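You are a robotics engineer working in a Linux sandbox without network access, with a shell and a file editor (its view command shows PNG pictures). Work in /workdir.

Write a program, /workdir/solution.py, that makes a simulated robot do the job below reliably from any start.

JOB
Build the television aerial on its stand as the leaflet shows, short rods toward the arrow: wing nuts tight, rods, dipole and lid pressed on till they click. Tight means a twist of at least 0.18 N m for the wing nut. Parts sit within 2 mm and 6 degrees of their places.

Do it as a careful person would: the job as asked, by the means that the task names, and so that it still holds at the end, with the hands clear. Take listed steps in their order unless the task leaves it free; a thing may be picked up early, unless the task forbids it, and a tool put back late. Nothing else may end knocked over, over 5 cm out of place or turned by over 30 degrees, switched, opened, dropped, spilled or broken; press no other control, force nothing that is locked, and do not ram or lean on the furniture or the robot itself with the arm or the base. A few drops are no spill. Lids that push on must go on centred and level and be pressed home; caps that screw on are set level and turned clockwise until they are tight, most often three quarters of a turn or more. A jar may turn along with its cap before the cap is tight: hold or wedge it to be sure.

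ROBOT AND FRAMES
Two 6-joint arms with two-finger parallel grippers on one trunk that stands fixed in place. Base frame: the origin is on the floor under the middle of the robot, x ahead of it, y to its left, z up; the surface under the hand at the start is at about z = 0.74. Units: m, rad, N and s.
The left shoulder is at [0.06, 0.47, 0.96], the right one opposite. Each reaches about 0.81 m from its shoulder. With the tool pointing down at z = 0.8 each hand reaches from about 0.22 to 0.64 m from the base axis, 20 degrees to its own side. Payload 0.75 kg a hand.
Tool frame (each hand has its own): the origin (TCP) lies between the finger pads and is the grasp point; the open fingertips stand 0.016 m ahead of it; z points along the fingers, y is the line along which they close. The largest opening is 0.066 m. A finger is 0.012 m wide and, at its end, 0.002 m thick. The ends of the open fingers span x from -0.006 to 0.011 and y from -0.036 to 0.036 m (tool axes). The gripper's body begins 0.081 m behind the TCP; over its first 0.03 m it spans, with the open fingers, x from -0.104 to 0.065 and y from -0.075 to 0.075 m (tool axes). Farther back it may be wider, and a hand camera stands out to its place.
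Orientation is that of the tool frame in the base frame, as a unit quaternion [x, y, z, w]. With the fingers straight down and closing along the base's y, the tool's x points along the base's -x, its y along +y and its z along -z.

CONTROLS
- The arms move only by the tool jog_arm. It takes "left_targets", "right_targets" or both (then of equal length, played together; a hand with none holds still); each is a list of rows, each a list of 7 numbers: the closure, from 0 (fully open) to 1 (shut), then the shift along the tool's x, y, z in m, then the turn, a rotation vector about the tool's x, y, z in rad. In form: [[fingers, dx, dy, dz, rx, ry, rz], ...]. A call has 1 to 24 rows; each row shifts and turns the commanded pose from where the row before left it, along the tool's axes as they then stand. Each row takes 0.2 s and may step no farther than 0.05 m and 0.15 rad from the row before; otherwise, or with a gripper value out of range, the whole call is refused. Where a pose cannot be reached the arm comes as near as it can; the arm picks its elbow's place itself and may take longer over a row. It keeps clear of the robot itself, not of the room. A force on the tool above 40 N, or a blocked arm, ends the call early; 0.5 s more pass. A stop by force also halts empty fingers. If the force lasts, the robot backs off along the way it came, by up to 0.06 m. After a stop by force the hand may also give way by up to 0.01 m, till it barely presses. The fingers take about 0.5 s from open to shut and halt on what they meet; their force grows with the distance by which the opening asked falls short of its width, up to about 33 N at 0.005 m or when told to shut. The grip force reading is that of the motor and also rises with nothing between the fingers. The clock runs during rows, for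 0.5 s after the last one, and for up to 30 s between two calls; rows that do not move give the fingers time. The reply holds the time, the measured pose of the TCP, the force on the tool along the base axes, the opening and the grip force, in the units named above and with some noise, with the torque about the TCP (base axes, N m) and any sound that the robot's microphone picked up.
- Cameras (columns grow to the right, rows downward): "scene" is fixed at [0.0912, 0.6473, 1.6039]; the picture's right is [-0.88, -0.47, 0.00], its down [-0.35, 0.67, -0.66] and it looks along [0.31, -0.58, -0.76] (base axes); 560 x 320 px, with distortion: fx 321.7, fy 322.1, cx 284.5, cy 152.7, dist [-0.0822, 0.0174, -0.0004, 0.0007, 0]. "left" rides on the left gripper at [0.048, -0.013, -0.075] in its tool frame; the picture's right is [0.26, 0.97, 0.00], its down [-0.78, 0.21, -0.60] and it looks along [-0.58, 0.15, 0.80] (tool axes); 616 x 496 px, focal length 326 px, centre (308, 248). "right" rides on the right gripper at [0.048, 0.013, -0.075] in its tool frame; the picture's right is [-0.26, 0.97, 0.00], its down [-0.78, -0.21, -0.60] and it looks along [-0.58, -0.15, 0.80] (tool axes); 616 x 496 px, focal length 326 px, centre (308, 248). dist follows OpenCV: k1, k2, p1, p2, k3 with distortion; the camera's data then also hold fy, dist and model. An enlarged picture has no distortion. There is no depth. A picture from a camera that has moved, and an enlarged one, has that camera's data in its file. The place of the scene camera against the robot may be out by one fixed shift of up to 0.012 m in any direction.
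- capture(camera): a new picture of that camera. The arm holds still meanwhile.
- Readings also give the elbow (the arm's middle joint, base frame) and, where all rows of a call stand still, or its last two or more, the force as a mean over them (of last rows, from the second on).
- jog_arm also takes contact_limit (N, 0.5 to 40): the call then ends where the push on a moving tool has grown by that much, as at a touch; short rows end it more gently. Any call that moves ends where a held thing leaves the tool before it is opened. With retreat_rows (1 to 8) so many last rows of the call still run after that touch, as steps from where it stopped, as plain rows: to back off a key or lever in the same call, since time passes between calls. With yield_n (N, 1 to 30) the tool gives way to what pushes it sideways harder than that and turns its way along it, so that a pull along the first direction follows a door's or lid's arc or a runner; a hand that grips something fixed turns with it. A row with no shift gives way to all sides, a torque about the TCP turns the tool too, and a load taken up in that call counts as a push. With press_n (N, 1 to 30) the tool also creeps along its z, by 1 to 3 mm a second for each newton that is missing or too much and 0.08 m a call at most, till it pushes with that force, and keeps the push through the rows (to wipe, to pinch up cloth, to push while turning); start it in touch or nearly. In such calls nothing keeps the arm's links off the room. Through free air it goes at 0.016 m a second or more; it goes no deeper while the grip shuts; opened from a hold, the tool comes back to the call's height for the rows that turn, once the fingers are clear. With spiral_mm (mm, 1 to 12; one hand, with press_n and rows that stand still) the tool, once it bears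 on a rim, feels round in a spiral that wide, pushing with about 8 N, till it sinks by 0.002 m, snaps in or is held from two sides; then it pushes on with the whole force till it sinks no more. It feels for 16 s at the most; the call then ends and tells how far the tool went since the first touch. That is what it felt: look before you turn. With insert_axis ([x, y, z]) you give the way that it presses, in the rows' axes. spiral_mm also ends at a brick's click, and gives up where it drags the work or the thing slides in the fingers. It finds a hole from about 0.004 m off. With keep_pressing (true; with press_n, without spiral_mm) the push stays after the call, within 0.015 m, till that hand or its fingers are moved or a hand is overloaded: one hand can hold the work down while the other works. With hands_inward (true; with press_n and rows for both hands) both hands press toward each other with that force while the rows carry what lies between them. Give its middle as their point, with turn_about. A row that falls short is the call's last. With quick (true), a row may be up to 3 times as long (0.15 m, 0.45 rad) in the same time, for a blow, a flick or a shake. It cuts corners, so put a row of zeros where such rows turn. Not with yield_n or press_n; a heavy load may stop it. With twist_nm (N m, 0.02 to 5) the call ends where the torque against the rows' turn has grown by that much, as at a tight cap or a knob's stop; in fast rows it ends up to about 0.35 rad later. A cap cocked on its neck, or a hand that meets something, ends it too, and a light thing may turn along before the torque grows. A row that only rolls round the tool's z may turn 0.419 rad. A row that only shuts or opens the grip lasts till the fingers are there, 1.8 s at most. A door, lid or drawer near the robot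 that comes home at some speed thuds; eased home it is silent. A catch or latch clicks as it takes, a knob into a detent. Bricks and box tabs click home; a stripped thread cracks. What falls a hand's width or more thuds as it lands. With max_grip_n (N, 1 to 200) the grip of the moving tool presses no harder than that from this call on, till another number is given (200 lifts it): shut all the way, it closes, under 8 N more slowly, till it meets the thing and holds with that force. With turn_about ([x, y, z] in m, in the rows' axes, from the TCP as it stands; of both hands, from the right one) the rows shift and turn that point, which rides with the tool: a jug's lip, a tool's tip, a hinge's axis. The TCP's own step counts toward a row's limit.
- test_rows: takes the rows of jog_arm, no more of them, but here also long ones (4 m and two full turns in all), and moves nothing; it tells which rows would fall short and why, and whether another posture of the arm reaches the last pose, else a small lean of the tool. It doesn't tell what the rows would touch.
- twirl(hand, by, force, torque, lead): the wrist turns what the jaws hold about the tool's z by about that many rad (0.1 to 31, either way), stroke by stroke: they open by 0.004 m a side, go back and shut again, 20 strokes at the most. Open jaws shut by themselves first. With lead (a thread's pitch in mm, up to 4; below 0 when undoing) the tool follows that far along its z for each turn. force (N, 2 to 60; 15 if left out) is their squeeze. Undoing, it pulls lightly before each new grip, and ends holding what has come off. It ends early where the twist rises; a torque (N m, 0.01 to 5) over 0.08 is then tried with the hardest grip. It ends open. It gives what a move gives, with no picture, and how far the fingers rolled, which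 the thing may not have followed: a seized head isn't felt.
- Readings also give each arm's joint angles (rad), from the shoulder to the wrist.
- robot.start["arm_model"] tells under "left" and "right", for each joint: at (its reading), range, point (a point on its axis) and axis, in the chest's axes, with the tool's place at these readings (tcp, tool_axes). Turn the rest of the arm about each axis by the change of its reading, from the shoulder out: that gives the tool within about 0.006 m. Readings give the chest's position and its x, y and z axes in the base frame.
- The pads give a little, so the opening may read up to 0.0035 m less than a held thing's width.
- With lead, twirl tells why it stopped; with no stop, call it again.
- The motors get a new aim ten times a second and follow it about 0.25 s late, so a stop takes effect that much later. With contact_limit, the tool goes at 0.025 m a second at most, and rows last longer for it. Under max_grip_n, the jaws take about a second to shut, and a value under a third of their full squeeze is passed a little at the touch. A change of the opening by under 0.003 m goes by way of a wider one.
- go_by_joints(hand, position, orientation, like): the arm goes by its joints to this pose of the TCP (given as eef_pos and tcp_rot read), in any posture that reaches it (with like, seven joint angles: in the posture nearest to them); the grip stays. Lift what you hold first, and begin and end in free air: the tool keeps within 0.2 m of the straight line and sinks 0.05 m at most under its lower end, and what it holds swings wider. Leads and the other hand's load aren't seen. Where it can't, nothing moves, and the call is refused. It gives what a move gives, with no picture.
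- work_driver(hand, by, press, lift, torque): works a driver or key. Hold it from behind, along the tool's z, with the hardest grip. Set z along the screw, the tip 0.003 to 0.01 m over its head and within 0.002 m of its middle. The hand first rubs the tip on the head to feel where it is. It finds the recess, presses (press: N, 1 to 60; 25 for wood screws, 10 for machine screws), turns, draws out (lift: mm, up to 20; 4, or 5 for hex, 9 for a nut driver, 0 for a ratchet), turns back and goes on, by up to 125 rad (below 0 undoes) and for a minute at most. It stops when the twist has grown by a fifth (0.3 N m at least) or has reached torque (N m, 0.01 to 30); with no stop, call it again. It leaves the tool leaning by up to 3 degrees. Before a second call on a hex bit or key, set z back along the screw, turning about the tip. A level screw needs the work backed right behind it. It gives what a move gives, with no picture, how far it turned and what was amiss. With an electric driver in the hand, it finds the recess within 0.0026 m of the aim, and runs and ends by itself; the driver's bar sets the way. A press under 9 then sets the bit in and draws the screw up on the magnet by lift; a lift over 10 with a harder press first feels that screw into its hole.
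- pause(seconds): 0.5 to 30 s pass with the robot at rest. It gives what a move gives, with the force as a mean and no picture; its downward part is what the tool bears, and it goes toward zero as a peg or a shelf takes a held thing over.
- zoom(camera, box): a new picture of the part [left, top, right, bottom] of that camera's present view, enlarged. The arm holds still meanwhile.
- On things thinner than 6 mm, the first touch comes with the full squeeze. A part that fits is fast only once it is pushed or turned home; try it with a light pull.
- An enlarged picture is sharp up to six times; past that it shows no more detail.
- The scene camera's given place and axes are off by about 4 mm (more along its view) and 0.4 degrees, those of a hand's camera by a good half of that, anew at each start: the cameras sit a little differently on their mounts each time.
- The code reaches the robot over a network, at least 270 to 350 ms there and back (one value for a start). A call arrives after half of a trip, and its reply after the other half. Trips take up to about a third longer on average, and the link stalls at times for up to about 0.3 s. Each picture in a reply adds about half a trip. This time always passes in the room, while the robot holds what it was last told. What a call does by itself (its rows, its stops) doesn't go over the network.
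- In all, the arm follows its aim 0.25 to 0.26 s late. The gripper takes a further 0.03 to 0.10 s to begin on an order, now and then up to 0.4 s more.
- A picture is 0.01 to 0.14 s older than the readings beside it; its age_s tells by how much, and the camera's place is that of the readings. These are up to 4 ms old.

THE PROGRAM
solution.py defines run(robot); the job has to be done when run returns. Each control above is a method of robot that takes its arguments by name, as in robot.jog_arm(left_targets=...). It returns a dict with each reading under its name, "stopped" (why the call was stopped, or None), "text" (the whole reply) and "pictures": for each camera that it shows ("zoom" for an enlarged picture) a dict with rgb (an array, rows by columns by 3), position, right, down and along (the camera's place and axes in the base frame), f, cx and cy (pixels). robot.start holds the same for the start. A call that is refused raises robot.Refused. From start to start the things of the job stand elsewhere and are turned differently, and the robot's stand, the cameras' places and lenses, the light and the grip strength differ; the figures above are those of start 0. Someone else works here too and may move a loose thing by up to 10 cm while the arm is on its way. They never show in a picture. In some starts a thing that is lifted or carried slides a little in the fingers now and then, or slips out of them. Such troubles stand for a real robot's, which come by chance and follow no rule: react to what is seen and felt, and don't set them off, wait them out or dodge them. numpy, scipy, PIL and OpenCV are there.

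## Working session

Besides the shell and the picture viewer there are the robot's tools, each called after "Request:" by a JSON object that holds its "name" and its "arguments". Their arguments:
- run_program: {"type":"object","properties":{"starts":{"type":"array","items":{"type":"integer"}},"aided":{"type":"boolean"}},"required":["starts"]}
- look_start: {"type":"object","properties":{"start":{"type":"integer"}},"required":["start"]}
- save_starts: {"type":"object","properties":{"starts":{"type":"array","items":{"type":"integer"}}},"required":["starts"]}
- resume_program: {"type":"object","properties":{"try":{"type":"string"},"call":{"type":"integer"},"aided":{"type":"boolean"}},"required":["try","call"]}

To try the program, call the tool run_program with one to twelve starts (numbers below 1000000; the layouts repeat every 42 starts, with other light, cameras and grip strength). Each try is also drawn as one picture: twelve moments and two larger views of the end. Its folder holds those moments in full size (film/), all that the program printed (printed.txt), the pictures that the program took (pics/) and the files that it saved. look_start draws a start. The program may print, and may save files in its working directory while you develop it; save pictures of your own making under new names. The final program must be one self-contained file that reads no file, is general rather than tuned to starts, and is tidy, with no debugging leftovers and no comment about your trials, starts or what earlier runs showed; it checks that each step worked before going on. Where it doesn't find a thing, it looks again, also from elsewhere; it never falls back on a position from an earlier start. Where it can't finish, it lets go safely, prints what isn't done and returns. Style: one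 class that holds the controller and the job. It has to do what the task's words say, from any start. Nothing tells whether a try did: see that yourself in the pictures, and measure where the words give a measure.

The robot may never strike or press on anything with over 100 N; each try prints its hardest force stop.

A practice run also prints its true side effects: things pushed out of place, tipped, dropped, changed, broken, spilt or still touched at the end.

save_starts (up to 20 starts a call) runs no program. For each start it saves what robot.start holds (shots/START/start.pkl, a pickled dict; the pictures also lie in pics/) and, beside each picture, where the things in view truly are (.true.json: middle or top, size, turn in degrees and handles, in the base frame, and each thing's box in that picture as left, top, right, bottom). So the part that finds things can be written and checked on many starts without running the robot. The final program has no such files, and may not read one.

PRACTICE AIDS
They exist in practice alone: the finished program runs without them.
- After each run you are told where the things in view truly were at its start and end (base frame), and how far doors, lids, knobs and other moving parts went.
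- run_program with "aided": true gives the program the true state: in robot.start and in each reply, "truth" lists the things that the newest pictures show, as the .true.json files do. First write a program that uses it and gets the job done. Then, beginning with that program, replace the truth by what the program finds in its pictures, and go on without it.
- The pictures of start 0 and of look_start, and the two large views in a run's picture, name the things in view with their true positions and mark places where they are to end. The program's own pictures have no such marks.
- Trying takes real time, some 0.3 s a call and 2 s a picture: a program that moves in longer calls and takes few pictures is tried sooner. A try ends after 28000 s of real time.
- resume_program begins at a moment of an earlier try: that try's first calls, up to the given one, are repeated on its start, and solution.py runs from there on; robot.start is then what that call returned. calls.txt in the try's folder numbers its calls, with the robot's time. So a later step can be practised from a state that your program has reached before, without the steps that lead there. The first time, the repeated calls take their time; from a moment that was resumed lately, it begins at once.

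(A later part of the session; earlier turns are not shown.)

```bash
cd /workdir && cat src/e_spot.py src/h_seek.py src/z_dev.py src/t12.py
```

```text
# ---------------------------------------------------------------- telling the parts in a picture
def rest_poses(kind):
    """The ways in which a part can lie on a level surface (z = 0), upright first."""
    poses = [grounded(kind, np.eye(3))]
    for R in {'stand': (), 'boom': (), 'dipole': (rx(3.1),)}.get(kind, (rx(1.5), rx(-1.5), ry(1.5), ry(-1.5), ry(0.8), ry(-0.8), rx(3.1))):
        T = resting(kind, R)
        twins = [T[2, :3]] + [T[2, :3] * [-1, -1, 1]] * (kind != 'bracket')
        if T[2] @ np.append(np.array(MIDDLES[kind]) * MM, 1) < 0.03 and all(U[2, :3] @ up < 0.98 for U in poses for up in twins):
            poses.append(T)
    return poses


def mark(colour, size, count=1, point=None):
    """How a part catches the eye: by a patch of that colour and size (mm), at its middle or at a point."""
    return Rec(colour=colour, size=size * MM, count=count, point=point)


MARKS = {'stand': mark('white', 30, point=(122, 0, 8.5)), 'dipole': mark('white', 45), 'lid': mark('orange', 45), 'clamp': mark('yellow', 30),
         'boom': mark('long', 15), 'balun': mark('green', 30), **{colour: mark(colour, 17, 2) for colour in ('red', 'yellow', 'green')},
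         'bracket': mark('black', 35), 'reflector': mark('black', 17, 3), 'nut': mark('busy', 18, 3)}
FAMILIES = [('lid',), ('dipole', 'stand'), ('red',), ('yellow', 'clamp'), ('green', 'balun'), ('reflector', 'bracket'), ('boom',), ('nut',)]
SURVEY = ((0.4, 0.05), (0.57, 0.1), (0.38, 0.28), (0.58, 0.32), (0.4, 0.52), (0.6, 0.52))
TELLING = {**SHAPES, 'boom': assemble(boom_shape(0.05))}
RESTS = {kind: rest_poses(kind) for kind in MARKS}
HUES = {'red': (-20, 11), 'orange': (11, 33), 'yellow': (31, 68), 'green': (80, 165), 'blue': (192, 232)}


def colour_map(view, colour):
    """From 0 to 1, how far each pixel is of a colour, or busy with corners."""
    if colour not in view.maps:
        hue, saturation, value = cv2.split(cv2.cvtColor(view.rgb.astype(np.float32) / 255, cv2.COLOR_RGB2HSV))
        if colour == 'busy':
            level = np.sqrt(np.maximum(cv2.cornerMinEigenVal(cv2.GaussianBlur(value, (0, 0), 0.7), 7), 0)) / 0.05
        elif colour == 'silver':
            level = cv2.dilate(np.minimum((value - 0.35) / 0.15, (0.4 - saturation) / 0.1), np.ones((3, 3), np.uint8))
        elif colour == 'white':
            level = np.minimum((value - 0.45) / 0.35, (0.4 - saturation) / 0.15)
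        elif colour == 'black':
            level = np.minimum((0.66 - value) / 0.18, np.where(np.abs(hue - 212) < 25, (0.3 - saturation) / 0.1, (0.16 - saturation * value) / 0.06))
        else:
            low, high = HUES[colour]
            level = np.minimum((saturation - 0.2) / 0.15, (value - 0.1) / 0.1) * ((hue - low) % 360 < high - low)
        view.maps[colour] = level.clip(0, 1).astype(np.float32)
    return view.maps[colour]


def silhouette(view, bodies, grow=2):
    """Which pixels some shapes cover."""
    mask = np.zeros(view.rgb.shape[:2], np.uint8)
    for shape, C in bodies:
        for solid in shape.solids:
            corners = move(C, solid.corners)
            if corners[:, 2].max() > 0.01:
                corners[:, 2] = np.maximum(corners[:, 2], 0.01)
                cv2.fillConvexPoly(mask, cv2.convexHull(np.rint(project(view, corners)).astype(np.int32)), 1)
    return cv2.dilate(mask, np.ones((2 * grow + 1,) * 2, np.uint8)) > 0


def on_plane(view, camera, uv, height):
    """Where the rays through pixels meet a level plane."""
    rays = np.c_[(np.reshape(uv, (-1, 2)) - view.c) / view.f, np.ones(np.size(uv) // 2)] @ camera[:3, :3].T
    return camera[:3, 3] + rays * (height - camera[2, 3]) / np.minimum(rays[:, 2:], -0.05)


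def mat_view(view, C):
    """A view that shows only the mat, which lies about at C, in white; or None."""
    blue = (colour_map(view, 'blue') > 0.5) & ~silhouette(view, view.fingers)
    rows, columns = np.nonzero(cv2.morphologyEx(blue.astype(np.uint8), cv2.MORPH_OPEN, np.ones((3, 3), np.uint8)))
    uv = np.c_[columns, rows]
    uv = uv[(np.abs(on_plane(view, inv(C), uv, 0)[:, :2]) < MAT_SIZE / 2 + 0.05).all(1)]
    if len(uv) < 3000:
        return None
    image = cv2.fillConvexPoly(np.zeros(view.rgb.shape, np.uint8), cv2.convexHull(uv.astype(np.int32)), (255, 255, 255))
    return Rec(**{**vars(view), 'rgb': image, 'slopes': {}, 'maps': {}})


def within_reach(points):
    return (points[:, 0] > 0.2) & (np.min([np.linalg.norm(points[:, :2] - SHOULDER[hand][:2], axis=1) for hand in HANDS], 0) < 0.8)


def patches(view, camera, kind, free):
    """The clearest patches like a part's mark in the free area of a picture: strength, place in the picture and on the table."""
    mark = MARKS[kind]
    if mark.colour == 'long':
        lines = cv2.createLineSegmentDetector().detect(cv2.cvtColor(view.rgb, cv2.COLOR_RGB2GRAY))[0]
        lines = np.zeros((0, 2, 2)) if lines is None else lines.reshape(-1, 2, 2).clip(0, view.size - 1)
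        found = [(norm(b - a) / 300, (a + b) / 2) for a, b in lines if free[tuple(((a + b) / 2).astype(int)[::-1])]]
    else:
        sigma, level = 0.3 * mark.size * view.f / (camera[2, 3] - MAT), colour_map(view, mark.colour)
        around = cv2.blur(level * np.maximum(free, np.float32(0.3)), (int(8 * sigma) | 1,) * 2)
        found = peaks(cv2.GaussianBlur(level * free, (0, 0), sigma) - around, 60)
    spots = [Rec(value=value, view=view, uv=uv, place=on_plane(view, camera, uv, MAT + 0.015)[0]) for value, uv in found if value > 0.15]
    return [spot for k, spot in enumerate(spots)
            if within_reach(spot.place[None])[0] and all(norm(spot.place - other.place) > 0.015 for other in spots[:k])]


def bearings(view, camera, uv, radius, free):
    """The three directions on the table in which most edges run around a pixel."""
    (x0, y0), (x1, y1) = np.maximum(uv - radius, 0).astype(int), (uv + radius + 1).astype(int)
    gx, gy = [g[y0:y1, x0:x1].sum(2) * free[y0:y1, x0:x1] for g in slopes(view, 1.5)]
    sizes = np.hypot(gx, gy)
    votes = np.bincount((np.arctan2(gx, -gy) / DEG % 180).astype(int).ravel() % 180, (sizes / (sizes + 30)).ravel() ** 2, 180)
    votes = np.convolve(np.tile(votes, 3), [1, 2, 3, 4, 3, 2, 1], 'same')[170:370].astype(np.float32)
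    angles = [(k - 9.5) * DEG for _, (k, _) in peaks(cv2.dilate(votes[None], np.ones((1, 1))), 12) if 10 <= k < 190][:3]
    ways = [np.diff(on_plane(view, camera, [uv, uv + [np.cos(a), np.sin(a)]], MAT), axis=0)[0] for a in angles]
    return [math.atan2(y, x) for x, y, _ in ways]


def guesses(spot, camera, kind, free):
    """The poses worth trying for a part at a spot."""
    mark, view = MARKS[kind], spot.view
    yaws = bearings(view, camera, spot.uv, (0.012 if kind == 'boom' else 0.055) * view.f / (camera[2, 3] - MAT), free)
    yaws = np.arange(6) * np.pi / 12 if kind == 'nut' else yaws[:1 if kind == 'boom' else 3]
    poses = []
    for rest in RESTS[kind]:
        point = move(rest, np.array(mark.point or MIDDLES[kind]) * MM)
        place = on_plane(view, camera, spot.uv, MAT + point[2])[0]
        quarters = (0, 2) if kind == 'boom' else (0, 1) if tilt(rest) < 0.1 and kind not in ('stand', 'bracket') else range(4)
        poses += [frame(rz(yaw + k * np.pi / 2), place) @ shift(x) @ shift(*-point) @ rest
                  for yaw in yaws for k in quarters for x in (np.arange(-0.28, 0.29, 0.025) if kind == 'boom' else (0,))]
    return poses


def likeness(view, kind, C):
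    """From 0 to 1, how well the colours of a picture agree with a part at C."""
    colour, solids = MARKS[kind].colour, SHAPES[kind].solids
    area = lambda chosen, grow=0: silhouette(view, [(Rec(solids=chosen), C)], grow) & view.free
    body, tubes = (solids[:3], solids[3:]) if kind in ROD_LENGTHS else (solids, [])
    inside, around = area(body), area(body, 8) & ~area(body, 3)
    if inside.sum() < 10 or around.sum() < 10:
        return 0.5
    if colour in ('white', 'long', 'busy'):
        agreement = [2 - 2.2 * sum(colour_map(view, hue)[inside].mean() for hue in HUES)]
    else:
        level, glare = colour_map(view, colour), (view.rgb[inside].min(1) > 215).mean() * (kind == 'clamp')
        agreement = [(3 if kind == 'balun' else 2.2) * (level[inside].mean() + glare - level[around].mean())]
    agreement += [2.5 * colour_map(view, 'silver')[mask].mean() - 0.3 for mask in (area([tube]) for tube in tubes) if mask.sum() > 30]
    return float(np.clip(min(agreement), 0, 1))


def lying_doubt(kind, T, sideways):
    """The covariance of a part that lies about at T, give or take some mm sideways. A small foot may lean on the mat's edge."""
    A, leaning = adjoint(frame(T[:3, :3])), 9 if kind in SMALL or kind in ROD_LENGTHS else 3
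    return A @ np.diag(spread(sideways, sideways, 5, leaning, leaning, 5) ** 2) @ A.T


def matches(view, camera, kind, poses, blockers):
    """The poses (base frame) of the best upright and the best other fit of a part near any of the given ones."""
    eye, shape, ranked = inv(camera), TELLING[kind], []
    point, shrink = np.array(MARKS[kind].point or MIDDLES[kind]) * MM, 2 if kind in ('nut', 'boom') else 3
    cells = int(np.ceil((0.008 + 0.35 * MARKS[kind].size) * view.f / (camera[2, 3] - MAT) / shrink))
    for T in poses:
        for value, cell in peaks(slide(view, shape, eye @ T, cells, shrink), 1):
            middle = move(T, point)
            moved = on_plane(view, camera, project(view, move(eye, middle)) + (cell - cells) * shrink, middle[2])[0] - middle
            ranked.append((value, shift(*moved) @ T))
    ranked = [T for _, T in sorted(ranked, key=lambda item: -item[0])]
    best = []
    for starts in ([T for T in ranked if tilt(T) < 0.1], [T for T in ranked if tilt(T) >= 0.1]):
        fits = []
        for T in starts[:4]:
            found = fit(view, shape, eye @ T, eye @ T, lying_doubt(kind, T, 8), 7, overlapping(view, shape, eye @ T, blockers))
            if found and found.score > 0.2:
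                fits.append((found.score * likeness(view, kind, found.C) - 0.004 * found.odd, camera @ found.C))
        best += sorted(fits, key=lambda item: -item[0])[:1]
    return [T for value, T in best if value > max(0.18, 0.85 * best[0][0])]

    # ---- finding the parts
    def keep(self, view, number, close=False):
        """Gives a view a frame of its own, so that it stays of use when the hand has moved on."""
        self.add(f'view {number}', view.camera, np.eye(4), np.full(6, 1e-6))
        view.camera, view.close = f'view {number}', close
        self.attach(view.camera, None)
        return view

    def enter(self, name, kind, T):
        """Enters a part that lies about at T."""
        self.add(name, None, T, np.ones(6), kind=kind)
        self.P[self.nodes[name].at, self.nodes[name].at] = lying_doubt(kind, T, 30)

    def forget(self, name):
        self.lost_at = self.pose(name)[:3, 3]
        self.attach(name, None)
        self.nodes[name].kind = None

    def ground(self, name):
        """Takes in that a part lies flat, if its foot is clearly on the mat or clearly beside it."""
        kind, T = self.nodes[name].kind, self.pose(name)
        rest = max(RESTS[kind], key=lambda U: U[2, :3] @ T[2, :3])
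        flat = frame(turn(np.cross(T[:3, :3] @ rest[2, :3], UP)) @ T[:3, :3], T[:3, 3])
        corners = move(inv(self.pose('mat')) @ flat, SHAPES[kind].corners)
        beyond = (np.abs(corners[corners[:, 2] < corners[:, 2].min() + 0.003, :2]) - MAT_SIZE / 2).max(1)
        if rest[2, :3] @ T[2, :3] > 0.95 and (beyond.max() < -0.006 or beyond.min() > 0.006):
            height = (MAT if beyond.max() < 0 else TABLE) - lowest(SHAPES[kind], flat)
            if abs(height) < 0.005:
                D, J = self.relative(name, None)
                A = adjoint(inv(frame(D[:3, :3])))
                H = A.T @ np.diag(1 / spread(1e3, 1e3, 0.6, 0.4, 0.4, 1e3) ** 2) @ A
                self.update(J, H, H @ offset(D, lifted(flat, height)))

    def shown(self, view, points):
        """The share of some points (base frame) that lie in the free area of a view."""
        uv = np.rint(project(view, move(inv(self.pose(view.camera)), points))).astype(int)
        uv = uv[((uv >= 0) & (uv < view.size)).all(1)]
        return view.free[uv[:, 1], uv[:, 0]].sum() / len(points)

    def weigh(self, views, kind, T, seen_in):
        """How far all the views bear out that a part lies at T, as it was seen in one of them."""
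        (first, K), option = self.chain(seen_in.camera), Rec(kind=kind, T=T, evidence=0.0, seen_in=seen_in, views=[], close=False)
        for view in views:
            shown = self.shown(view, move(T, CLOUDS[kind]))
            if shown > 0.3:
                camera, J = self.chain(view.camera)
                C = inv(camera) @ T
                J = adjoint(inv(first) @ T) @ K - adjoint(C) @ J
                found = search(view, TELLING[kind], C, J @ self.P @ J.T + np.diag(spread(2, 2, 3, 3, 3, 2) ** 2), view.blockers, 2)
                value = found.score * likeness(view, kind, found.C) - 0.004 * found.odd if found else 0
                value *= 1 if tilt(T) < 0.5 else 0.9 if tilt(T) < 2 else 0.8
                option.evidence += shown * (value - 0.22) * (2 if view.close else 1)
                option.close |= view.close
                option.views += [view] * (value > 0.25 and view is not seen_in)
        return option

    def spots(self, views, kinds, only=None):
        """Where the views show something like the mark of a missing part of those kinds, first where they agree best."""
        kind = next(filter(self.missing, kinds), None)
        if kind is None:
            return []
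        for view in views:
            view.blockers = self.blockers(view)
            view.free = ~silhouette(view, view.blockers, 4)
        found = [patches(view, self.pose(view.camera), kind, view.free) for view in views]
        for spot in itertools.chain(*found):
            values = [max((other.value for other in others if norm(other.place - spot.place) < 0.02), default=0)
                      for view, others in zip(views, found) if self.shown(view, spot.place[None])]
            spot.kinds, spot.rank = kinds, spot.value + (kind != 'boom') * 3 * sum(values) / (len(values) + 1)
        wanted = [spot for spot in itertools.chain(*found) if only is None or any(spot.view is view for view in only)]
        return sorted(wanted, key=lambda spot: -spot.rank)

    def missing(self, kind):
        names = [kind] if MARKS[kind].count == 1 else [f'{kind} {k + 1}' for k in range(MARKS[kind].count)]
        return [name for name in names if name not in self.nodes or not self.nodes[name].kind]

    def accept(self, option):
        """Enters a part that was found, unless another thing is in its place or it turns out to float or to be sunk."""
        kind, name = option.kind, self.missing(option.kind)[0]
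        if distance(SHAPES[kind], move(inv(option.T), self.obstacles(self.layout()))) < -0.002:
            return False
        self.enter(name, kind, option.T)
        for view in [option.seen_in] + option.views:
            self.locate(view, name, tries=0 if view is option.seen_in else 3)
        log('accepted', name, round(option.evidence, 2), brief(self.pose(name)), len(option.views), 'low', round(lowest(SHAPES[kind], self.pose(name)) * 1e3))  # dev
        if not option.close and not TABLE - 0.007 < lowest(SHAPES[kind], self.pose(name)) < MAT + 0.007:
            self.nodes[name].kind = None
            return False
        self.ground(name)
        return True

    def explain(self, views, spot, kinds):
        """The part of those kinds, and its pose, that accounts best for a spot, and whether that is beyond doubt; or None."""
        view, camera, options = spot.view, self.pose(spot.view.camera), []
        for kind in filter(self.missing, kinds):
            poses = matches(view, camera, kind, guesses(spot, camera, kind, view.free), view.blockers)
            options += [self.weigh(views, kind, T, view) for T in poses]
        log('  spot', (spot.place[:2] * 1e3).round(), view.camera, round(spot.rank, 2), [f'{o.kind} {o.evidence:.2f} t{tilt(o.T) / DEG:.0f}' for o in options])  # dev
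        if not options:
            return None
        best, *rivals = sorted(options, key=lambda option: -option.evidence)
        plain = tilt(best.T) < 0.5 and all(rival.evidence < 0.8 * best.evidence for rival in rivals)
        best.sure = best.evidence > 0.3 and (plain or best.close)
        return best

    def recognise(self, views, patience, only=None):
        """Enters those of the missing parts that the views show clearly, or only those that catch the eye in some of them.

        Returns the spots that are left to explain, the most promising first."""
        left = []
        for kinds in FAMILIES:
            tried, failures, spots = [], 0, self.spots(views, kinds, only)
            while spots and failures < patience:
                spot = spots.pop(0)
                if sum(norm(other.place - spot.place) < 0.02 for other in tried) < 2:
                    best = self.explain(views, spot, kinds)
                    tried.append(spot)
                    if best and best.sure and self.accept(best):
                        spots = self.spots(views, kinds, only)
                    else:
                        failures += 1
                        spot.rank += 4 * max(best.evidence, 0) if best else 0
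                        left.append(spot)
            left += spots
        return sorted(left, key=lambda spot: -spot.rank)

    def lacking(self):
        return [name for kind in MARKS for name in self.missing(kind)]

    def look_down(self, views, point, reach, hands=None):
        """Adds to the views one of a point from about that far, from a side that it has not been seen from."""
        cameras = [self.pose(view.camera) for view in views]
        avoid = [T[:3, 2] for T in cameras if norm(T[:3, 3] + reach * T[:3, 2] - point) < 0.09]
        for hand in hands or HANDS[::1 if point[1] > 0 else -1]:
            if not self.load(hand):
                self.park(OTHER[hand])
                lookout = self.lookout(hand, point, reach, avoid)
                if lookout:
                    self.travel(hand, lookout.q, OPENING)
                    views.append(self.keep(self.picture(hand), len(views), reach < 0.26))
                    return

    def survey(self, views):
        for hand in HANDS:
            for x, y in SURVEY:
                self.look_down(views, np.array([x, y * SIDE[hand], MAT]), 0.34, [hand])

    def examine(self, views, spots, count):
        """Takes a close look at the most promising of the spots, until nothing is missing."""
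        seen = []
        for spot in spots:
            if len(seen) < count and any(map(self.missing, spot.kinds)) and all(norm(spot.place - place) > 0.05 for place in seen):
                seen.append(spot.place)
                before = len(views)
                for _ in range(2):
                    self.look_down(views, spot.place, 0.2)
                self.recognise(views, 3, views[before:])

    def seek(self):
        """Looks for the missing parts: near the place where one was lost, then all over the table, then once more from other sides."""
        views = []
        if self.lost_at is not None:
            for _ in range(2):
                self.look_down(views, np.append(self.lost_at[:2], MAT), 0.3)
            self.examine(views, self.recognise(views, 6), 2)
        for _ in range(2):
            if self.lacking():
                self.survey(views)
                if not self.layout():
                    self.find_mat(views)
                self.dump_views(views)  # dev
                self.examine(views, self.recognise(views, 10), 8)
        self.lost_at = None

    def find_mat(self, views):
        """Finds the mat as the rectangle of its size that holds the most blue, and lines the views up on its outline."""
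        grid = np.stack(np.meshgrid(np.arange(0, 1, 0.005), np.arange(-0.8, 0.9, 0.005), [MAT], indexing='ij'), -1)[:, :, 0]
        votes, counts = np.zeros((2, *grid.shape[:2]), np.float32)
        for view in views:
            uv, free = project(view, move(inv(self.pose(view.camera)), grid)).astype(np.float32), ~silhouette(view, view.fingers, 4)
            votes += cv2.remap((2 * colour_map(view, 'blue') - 1) * free, uv, None, cv2.INTER_NEAREST)
            counts += cv2.remap(free.astype(np.float32), uv, None, cv2.INTER_NEAREST)
        score = cv2.blur(votes / (counts + 0.1), tuple(int(v) for v in np.rint(MAT_SIZE[::-1] / 0.005)), borderType=cv2.BORDER_CONSTANT)
        self.add('mat', None, shift(*grid[np.unravel_index(score.argmax(), score.shape)]), spread(25, 25, 0.3, 0.03, 0.03, 0.5))
        for view in views:
            C, J = self.relative('mat', view.camera)
            cover, plain = J @ self.P @ J.T + np.diag(MAT_NOISE ** 2), mat_view(view, C)
            found = plain and search(plain, MAT_SHAPE, C, cover, view.fingers)
            if found and found.score > 0.4 and found.odd < 30:
                self.absorb(J, cover, found, MAT_NOISE)
            log('mat', view.camera, found and (round(found.score, 2), round(found.odd)))  # dev

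# ================= development only
import pickle, os, json, time, sys, traceback
np.set_printoptions(precision=2, suppress=True, linewidth=200)
KINDS = {'aerial stand': 'stand', 'aerial boom': 'boom', 'boom clamp': 'clamp', 'reflector bracket': 'bracket', 'balun board': 'balun', 'wing nut': 'nut',
         'folded dipole': 'dipole', 'dipole lid': 'lid', 'reflector rod': 'reflector', 'long director rod': 'red', 'medium director rod': 'yellow', 'short director rod': 'green'}
def log(*a):
    with open('log.txt', 'a') as f: print(f'[{Spy.count}]', *a, file=f)
def mm(x): return (np.array(x) / [MM, MM, MM, DEG, DEG, DEG]).round(1)
def brief(T): return f'{(T[:3,3]*1e3).round(1)} yaw {heading(T)/DEG:.1f} up {(T[:3,2]/DEG).round(1)[:2]}'
class Spy:
    count = 0; limit = 1e9
    def __init__(s, robot): s.r = robot; s.start = robot.start; s.Refused = robot.Refused
    def __getattr__(s, name):
        f = getattr(s.r, name)
        def g(**k):
            r = f(**k); Spy.count += 1
            if r.get('time_s', 0) > Spy.limit: raise KeyError('time limit')
            extra = [l for l in r['text'].split('\n') if not l.startswith(('time_s', 'left_', 'right_', 'chest', 'truth', 'left joints', 'right joints', 'stops so far'))] if name not in ('capture', 'zoom') else []
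            if r.get('stopped') or extra: log('   reply', name, r.get('stopped'), [e for e in extra if e])
            with open('trace.txt', 'a') as t: print(Spy.count, name, {a: (len(v) if 'targets' in a else v) for a, v in k.items() if a not in ('like', 'position', 'orientation')}, r.get('time_s'), *[r.get(h + x) for h in HANDS if h in str(k) for x in ('_eef_pos', '_joint angles', '_force', '_ft_torque', '_gripper_width')], file=t)
            if 'truth' in r: Spy.truth = r['truth']
            return r
        return g
def overlay(view, items):
    im = ((view.rgb[..., ::-1] / 255.) ** 0.7 * 255).astype(np.uint8).copy() if not hasattr(view, 'im') else view.im
    for shape, C, bl, col in items:
        s = samples(view, shape, C, bl, 500)
        if len(s.p):
            for x, y in np.rint(image_edges(view, C, s)[0]).astype(int): im[y, x] = col
    view.im = im
    return im
def trace_fit(self, view, name, found, good, wide=False):
    if not hasattr(view, 'n'):
        view.n = Spy.count; os.makedirs('fit', exist_ok=True)
    shape = SHAPES[self.nodes[name].kind]
    C = found.C if found else inv(self.pose(view.camera)) @ self.pose(name)
    cv2.imwrite(f'fit/{view.n:04d}.jpg', overlay(view, [(shape, C, self.blockers(view, name), ((255, 0, 255) if wide else (0, 255, 255)) if good else (0, 0, 255))]), [1, 93])
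    log('  wide' if wide else '  fit', name, 'none' if not found else f'{"ok" if good else "BAD"} score {found.score:.2f} odd {found.odd:.1f} share {found.share:.2f} away {mm(found.away)}')
AerialBuilder.trace_fit = trace_fit
def checkpoint(self, tag):
    os.makedirs('state', exist_ok=True)
    d = {k: v for k, v in vars(self).items() if k != 'robot'}; d['_start'] = self.robot.start; d['_count'] = Spy.count
    pickle.dump(d, open(f'state/{Spy.count:04d}_{tag}.pkl', 'wb')); log('CHECKPOINT', tag, 't', self.reply['time_s'], 'cpu', round(time.process_time()), 'wall', time.strftime('%H:%M:%S'))
AerialBuilder.checkpoint = checkpoint
def revive(robot, path):
    d = pickle.load(open(path, 'rb')); b = AerialBuilder.__new__(AerialBuilder)
    spy = Spy(robot); spy.start = d.pop('_start'); Spy.count = d.pop('_count'); vars(b).update(d); b.robot = spy
    return b
def begin(robot):
    if robot.start.get('time_s', 1) > 0 or 'left_eef_pos' not in robot.start:
        paths = open('/workdir/src/resume.txt').read().strip().split('\n')
        gap = lambda p: abs(pickle.load(open(p, 'rb'))['reply']['time_s'] - robot.start.get('time_s', 0))
        return revive(robot, min(paths, key=gap))
    return AerialBuilder(Spy(robot))
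def true_pose(t):
    kind = KINDS[t['name']]; c = SHAPES[kind].corners; mid = (c.min(0) + c.max(0)) / 2
    if kind == 'balun': mid[2] = 0.01
    return kind, frame(rz(t['yaw'] * DEG), t['centre']) @ shift(*-mid)
def from_truth(self, things):
    n = {}
    for t in things:
        kind, T = true_pose(t); n[kind] = n.get(kind, 0) + 1
        self.add(f'{kind} {n[kind]}' if kind in ('nut', *ROD_LENGTHS) else kind, None, T, spread(1, 1, 0.5, 0.2, 0.2, 0.6), kind=kind)
def show_truth(self, hand, *kinds, above=0.):
    if 'truth' not in self.robot.start: return
    r = self.robot.capture(camera='scene')
    for t in ([] if 'truth' not in r else r['truth']['things'] if isinstance(r['truth'], dict) else r['truth']):
        if KINDS.get(t['name']) in kinds and t['centre'][2] > above: log('   TRUTH', {k: v for k, v in t.items() if k not in ('box', 'size')})

def state(b, hand, tag=''):
    r = b.reply
    log(tag, 'F', r[hand + '_force'], 'M', r[hand + '_ft_torque'], 'w', r[hand + '_gripper_width'], r[hand + '_gripper_force'], 'lag', ((b.q[hand] - b.aim[hand]) * 1e3).round(0), 'tool', (b.pose(hand)[:3, 3] * 1e3).round(1))

def dump_views(self, views):
    pickle.dump(dict(shots=[dict(rgb=v.rgb, f=v.f, c=v.c, hand=v.hand, q=v.q, width=v.width, close=v.close, truth=[]) for v in views], start=self.robot.start), open('survey.pkl', 'wb'))
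AerialBuilder.dump_views = dump_views
def run(robot):
    b = begin(robot); Spy.limit = 1300
    try:
        if not b.layout():
            b.seek(); log('LAYOUT', b.lacking(), *[f'\n    {n} {brief(T)}' for n, (k, T) in b.layout().items()]); b.checkpoint('survey')
            S = b.pose('stand') @ LEAFLET[0].seats[0]
            b.steps[2:4] = sorted(b.steps[2:4], key=lambda s: abs((S @ s.seats[0])[1, 3]))
        while len(b.mounted) < len(b.steps):
            b.transfers = 0
            for k in range(14):
                if b.advance(b.steps[len(b.mounted)]): break
            else: raise RuntimeError('gave up')
            b.checkpoint('done ' + b.mounted[-1])
    except Exception:
        log(traceback.format_exc()); print(traceback.format_exc()[-400:])
```

```bash
cd /workdir && ls runs | tail -30 && for r in runs/02[6-9]* runs/03[01]*; do echo "$r: $(wc -l < $r/log.txt) lines; strokes $(grep -c stroke $r/log.txt)"; done; ls runs/032_start3; ls runs/032_start3/state runs/032_start6/state
```

```text
022_start2
023_start2
023_start5
024_start2
025_start2
026_start0
026_start1
026_start10
026_start12
026_start13
026_start14
026_start16
026_start19
026_start2
026_start6
026_start7
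026_start9
027_start2
027_start6
028_start1
028_start2
028_start3
029_start2
030_start2
030_start6
031_start2
032_start2
032_start3
032_start4
032_start6
runs/026_start0: 15 lines; strokes 0
runs/026_start1: 15 lines; strokes 0
runs/026_start10: 15 lines; strokes 0
runs/026_start12: 15 lines; strokes 0
runs/026_start13: 15 lines; strokes 0
runs/026_start14: 15 lines; strokes 0
runs/026_start16: 15 lines; strokes 0
runs/026_start19: 15 lines; strokes 0
runs/026_start2: 15 lines; strokes 0
runs/026_start6: 15 lines; strokes 0
runs/026_start7: 15 lines; strokes 0
runs/026_start9: 15 lines; strokes 0
runs/027_start2: 303 lines; strokes 0
runs/027_start6: 269 lines; strokes 0
runs/028_start1: 349 lines; strokes 0
runs/028_start2: 937 lines; strokes 0
runs/028_start3: 869 lines; strokes 6
runs/029_start2: 156 lines; strokes 0
runs/030_start2: 16 lines; strokes 0
runs/030_start6: 16 lines; strokes 0
runs/031_start2: 2 lines; strokes 0
calls.txt
film
film.png
fit
log.txt
pics
printed.txt
solution.py
state
survey.pkl
trace.txt
runs/032_start3/state:
0033_survey.pkl
0076_hover boom.pkl
0091_done boom.pkl
0105_hover clamp.pkl
0124_done clamp.pkl
0138_hover nut 2.pkl
0152_set nut 2.pkl

runs/032_start6/state:
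0052_survey.pkl
0086_hover boom.pkl
0100_done boom.pkl
```

```bash
cd /workdir && grep -n -A75 "CHECKPOINT hover nut" runs/032_start3/log.txt | cut -c1-230
```

```text
332:[138] CHECKPOINT hover nut 2 t 349.7 cpu 120 wall 23:42:40
333-[138]    settle [-0.6  0.3 -1.5] [ 0.4 -0.7  0.2]
334-[139]    settle [ 2.1 -3.6  0.9] [0.1 0.  0.2]
335-[140]    settle [-0.2  1.5 -1.3] [ 0.3 -0.3 -0.2]
336-[141]    settle [-0.1  1.8 -1.4] [ 0.3 -0.4 -0.2]
337-[143] lower [-0.1 -0.3  5.7 -0.3 -0.2  0.3] F [-2.3, 3.7, 1.1] M [0.15, 0.06, 0.04] w 0.014 33.1 lag [ -1. -12.   4.  -2.   4.   4.] tool [453.2   2.3 879.9]
338-[144] lower [-0.2  1.4  0.6 -0.2 -0.4 -0.4] F [-4.9, 5.4, -0.1] M [-0.11, -0.09, -0.01] w 0.014 33.6 lag [ -1. -12.   3.   6.   1.  -7.] tool [452.5   0.7 874.8]
339-[145] lower [-0.1  0.8 -0.8 -0.4 -0.4  0.3] F [-4.7, 4.9, 0.8] M [-0.15, -0.05, -0.03] w 0.014 33.1 lag [  1. -14.   2.   7.  -3.  -3.] tool [452.7   1.2 873.4]
340-[146] lower [ 0.9  1.3 -2.8 -0.7 -0.7 -0.1] F [-3.1, 0.9, 3.6] M [0.22, 0.07, 0.09] w 0.014 32.9 lag [  3. -15.   1.   9.   4.   0.] tool [451.6   1.1 871.5]
341-[147] lower [ 0.6  1.3 -2.9 -0.8 -0.7 -0.2] F [-10.6, 10.2, 5.3] M [-0.07, -0.01, -0.05] w 0.014 33.0 lag [  3. -19.  -2.  18.  13. -13.] tool [451.8   1.  871.3]
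342-[148] lower [ 0.3  1.3 -3.  -1.3 -0.4 -0. ] F [-8.7, 5.9, 11.6] M [0.24, 0.24, 0.05] w 0.014 32.9 lag [  7. -23.  -4.  13.  17.  -8.] tool [452.    0.7 871.2]
343-[148] PECK nut 2 [0. 0.] [ 0.3  1.3 -3.  -1.3 -0.4 -0. ] False
344-[149]    TRUTH {'name': 'wing nut', 'centre': [0.46, -0.001, 0.865], 'yaw': -24.0, 'tilt': 0, 'foot_top_z': [0.856, 0.875]}
345-[152] CHECKPOINT set nut 2 t 366.0 cpu 120 wall 23:43:03
346-[152] SCREW nut 2 right cost 1.8 room 3.8 lean 15
347-[152] travel left 32 spare 0 [16. 30.]
348-[154] travel right 31 spare 0 [30. 24.]
349-[157]   fit boom ok score 0.67 odd 1.8 share 0.39 away [ 0.6 -0.5 -1.3  0.3  0.1 -0.1]
350-[157]   fit stand ok score 0.42 odd 3.4 share 0.51 away [ 0.2  0.   0.2 -0.2  0.1  0.3]
351-[157]   fit clamp ok score 0.44 odd 15.0 share 0.65 away [ 0.4 -0.7 -0.2  0.5  0.9 -0.1]
352-[157]   fit nut 2 BAD score 0.20 odd 8.1 share 1.00 away [  0.9   0.6   3.4  -0.2   0.2 -17.8]
353-[157]   fit nut 2 ok score 0.45 odd 19.8 share 1.00 away [ 1.3 -0.4  4.2  0.7  0.7 36.4]
354-[157]   fit nut 2 ok score 0.45 odd 10.3 share 1.00 away [ 1.  -1.   4.1  0.9  0.5  6.4]
355-[157]   fit nut 2 ok score 0.44 odd 12.5 share 1.00 away [  0.6  -1.1   3.7   0.7   0.1 -23.7]
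356-[157]   fit nut 2 BAD score 0.20 odd 9.1 share 1.00 away [  0.   -1.3   3.5  -0.    0.1 -13.2]
357-[157]   fit nut 2 BAD score 0.19 odd 7.0 share 1.00 away [-0.6 -0.9  3.6  0.6 -0.7  1.3]
358-[157]   fit nut 2 BAD score 0.21 odd 6.3 share 1.00 away [  1.    0.5   0.   -0.4   0.2 -17.3]
359-[157]   fit nut 2 BAD score 0.20 odd 5.8 share 1.00 away [ 1.2 -0.4  0.5  0.1  0.3 -2.4]
360-[157]   fit nut 2 ok score 0.46 odd 8.1 share 1.00 away [ 0.9 -1.   0.7  0.8  0.5  6.4]
361-[157]   fit nut 2 BAD score 0.24 odd 8.0 share 1.00 away [ 0.4 -1.2  0.3 -0.   1.2 -9.7]
362-[157]   fit nut 2 BAD score 0.20 odd 7.8 share 1.00 away [ -0.1  -1.4   0.3   0.   -0.2 -12.4]
363-[157]   fit nut 2 BAD score 0.19 odd 4.6 share 1.00 away [-0.7 -0.8  0.2  0.6 -0.5  1.6]
364-[157]   fit nut 2 ok score 0.46 odd 8.1 share 1.00 away [ 0.9 -1.   0.7  0.8  0.5  6.4]
365-[157] NUT nut 2 5.1 False
366-[158]    TRUTH {'name': 'wing nut', 'centre': [0.461, -0.001, 0.865], 'yaw': -24.0, 'tilt': 0, 'foot_top_z': [0.856, 0.875]}
367-[160]   fit boom ok score 0.78 odd 0.7 share 0.34 away [-0.3  0.3 -0.1 -0.   0.  -0. ]
368-[160]   fit stand ok score 0.44 odd 2.8 share 0.45 away [ 0.3  0.4 -0.4 -0.1 -0.   0.1]
369-[160]   fit clamp ok score 0.45 odd 10.2 share 0.63 away [ 0.3 -0.6  0.2  0.4  0.1 -0.1]
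370-[160]   fit nut 2 ok score 0.45 odd 6.7 share 1.00 away [-0.3  0.1  0.3 -0.1 -0.1  0.9]
371-[161]    settle [ 0.4  0.8 -0.8] [ 0.2  0.1 -0.3]
372-[165] stroke 0 twist 0.02 off [-2.3 -0.8  1.   1.1 -0.   0. ] F [0.5, -0.3, 1.8] M [-0.05, -0.13, -0.01] w 0.0142 13.7 lag [ -1.   2. -11.  -9.   2. -14.] tool [461.1  -9.  876.5]
373-[167] stroke 1 twist 0.02 off [-1.8  1.2 -4.6  0.6  0.1  0. ] F [-0.5, 0.2, 5.9] M [0.11, -0.19, -0.01] w 0.0113 0.0 lag [ -1.  -9. -18.  -5.  -1. -11.] tool [461.   -8.4 882.4]
374-[169] stroke 2 twist 0.08 off [-4.1  0.1  2.4  0.9 -0.   0. ] F [3.5, 1.6, 8.8] M [-0.18, -0.05, 0.05] w 0.0144 14.2 lag [ -3.   7. -15.  -7.   7. -18.] tool [463.3  -9.  875.3]
375-[171] stroke 3 twist 0.04 off [-1.2  0.8 -3.3  1.1  0.3  0. ] F [2.7, 4.6, 5.1] M [0.04, -0.16, 0.01] w 0.0116 0.9 lag [ -1.   1. -19.  -3.   2.  -5.] tool [460.4  -8.1 881. ]
376-[173] stroke 4 twist 0.06 off [-1.  -0.6 -0.3  1.2  0.2  0. ] F [-5.9, -5.6, 1.1] M [0.03, -0.14, 0.04] w 0.012 3.0 lag [  1.   1. -10.  -3.   7. -15.] tool [459.9  -8.4 877.8]
377-[175] stroke 5 twist 0.03 off [-0.8  1.8 -2.6  0.6  0.1  0. ] F [1.8, 2.3, 2.8] M [0.0, -0.04, 0.02] w 0.0111 0.1 lag [  0.  -2. -15.  -4.   1.  -2.] tool [460.8  -6.9 880.6]
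378-[177]    reply jog_arm stopped in row 5 (right hand): the held thing left the tool; the commanded pose is now the measured one ['stopped in row 5 (right hand): the held thing left the tool; the commanded pose is now the measur
379-[177] stroke 6 twist 0.02 off [-2.3  1.2 -1.  -0.3  0.2 -0. ] F [-1.5, -0.4, -0.5] M [0.07, -0.09, 0.01] w 0.011 0.1 lag [0. 0. 0. 0. 0. 0.] tool [454.1  -0.2 879.6]
380-[178] tighten twist -0.01 at -0.67 F [3.2, 4.0, 2.6] M [-0.11, 0.11, 0.0] w 0.0109 0.6 lag [  3.   0.  -7.   1.   9. -13.] tool [455.3  -0.5 879.7]
381-[179] tighten twist 0.04 at -0.51 F [0.4, 1.9, 3.2] M [-0.01, -0.05, 0.03] w 0.0112 1.5 lag [  5.  -1.  -5.   6.   3. -18.] tool [456.2  -0.1 879.3]
382-[180] tighten twist 0.05 at -0.35 F [3.5, 6.4, 6.1] M [-0.06, -0.02, 0.04] w 0.011 1.1 lag [  8.  -2.  -9.   6.  -2. -15.] tool [456.7  -0.6 880.1]
383-[181] tighten twist 0.09 at -0.20 F [-0.1, 2.9, 4.9] M [-0.09, -0.14, 0.05] w 0.011 1.0 lag [  9.  -2. -14.   6.   4. -20.] tool [457.7  -0.5 880.5]
384-[182] tighten twist 0.11 at -0.04 F [6.6, 10.3, 8.1] M [-0.21, -0.02, 0.08] w 0.0107 0.0 lag [ 11.  -2. -20.  10.   2. -19.] tool [458.4  -0.5 880.7]
385-[183] stroke 7 twist 0.03 off [-2.3  1.5 -2.1  0.3 -0.   0. ] F [5.7, 10.0, 8.7] M [0.11, -0.17, 0.01] w 0.011 0.3 lag [  7.  -6. -19.   7.  -8. -19.] tool [461.9  -8.  880. ]
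386-[185] stroke 8 twist 0.08 off [-1.2 -0.9 -0.2  0.7  0.1  0. ] F [-2.2, -1.7, 3.4] M [-0.06, -0.04, 0.07] w 0.012 5.4 lag [ -1.  -5.  -4.   4.  11. -19.] tool [460.   -8.8 877.6]
387-[187] stroke 9 twist -0.01 off [-1.7  5.9 -2.5 -1.  -0.2  0. ] F [8.2, 9.0, 1.4] M [0.19, -0.27, -0.05] w 0.0107 0.0 lag [ -0.  -6. -10.   0. -19. -22.] tool [463.8  -4.1 881.6]
388-[189] stroke 10 twist 0.15 off [-8.3 -3.9 -1.8  0.8 -0.3  0. ] F [-1.1, -5.3, 12.3] M [-0.27, 0.23, 0.17] w 0.0132 9.6 lag [-11. -18.   1.  -6.  10. -20.] tool [463.9 -15.5 878.2]
389-[191] travel right 8 spare 0 [14. 21.]
390-[193]   fit boom ok score 0.56 odd 2.0 share 0.30 away [-1.4 -1.5 -0.3 -0.   0.  -0.1]
391-[193]   fit stand ok score 0.35 odd 17.9 share 0.50 away [ 2.   0.8 -1.4  0.2 -0.7  0.1]
392-[193]   fit clamp ok score 0.30 odd 4.3 share 0.80 away [ 0.1 -0.5  0.7  0.  -0.  -0.1]
393-[193]   fit nut 2 BAD score 0.11 odd 1.2 share 0.91 away [ 0.1 -0.1 -1.7  0.8 -0.1 -3.2]
394-[193]   fit nut 2 BAD score 0.07 odd 1.2 share 0.90 away [ 0.3 -0.1 -2.   0.2  0.2 -6.1]
395-[193]   fit nut 2 BAD score 0.09 odd 3.5 share 0.89 away [  0.2  -0.8  -1.6   0.5  -0.  -10.5]
396-[193]   fit nut 2 BAD score 0.13 odd 4.1 share 0.96 away [ 0.6 -0.8 -1.   0.1  0.7  3.5]
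397-[193]   fit nut 2 BAD score 0.08 odd 1.3 share 0.91 away [-0.2 -0.3 -1.9  0.2 -0.2  5.9]
398-[193]   fit nut 2 BAD score 0.08 odd 1.2 share 0.92 away [-0.3 -0.1 -1.8 -0.1  0.2  6.8]
399-[193]   fit nut 2 BAD score 0.10 odd 4.5 share 1.00 away [-0.2 -0.7 -3.9  0.6 -0.1 -2.4]
400-[193]   fit nut 2 BAD score 0.06 odd 5.1 share 0.90 away [ 0.2 -0.3 -5.2  0.2  0.1 -6.7]
401-[193]   fit nut 2 BAD score 0.09 odd 9.9 share 0.90 away [ 0.6 -0.4 -5.   0.2  1.3 19.3]
402-[193]   fit nut 2 BAD score 0.14 odd 6.9 share 1.00 away [ 0.5 -1.  -4.   0.   0.4  3.6]
403-[193]   fit nut 2 BAD score 0.08 odd 5.2 share 0.91 away [-0.3 -0.3 -5.1  0.1 -0.2  7.3]
404-[193]   fit nut 2 BAD score 0.09 odd 4.8 share 0.92 away [-0.4 -0.1 -5.1 -0.   0.2  6.1]
405-[193] NUT nut 2 None False
406-[194]    TRUTH {'name': 'wing nut', 'centre': [0.459, -0.004, 0.861], 'yaw': 163.0, 'tilt': 0, 'foot_top_z': [0.851, 0.87]}
407-[194] Traceback (most recent call last):
```

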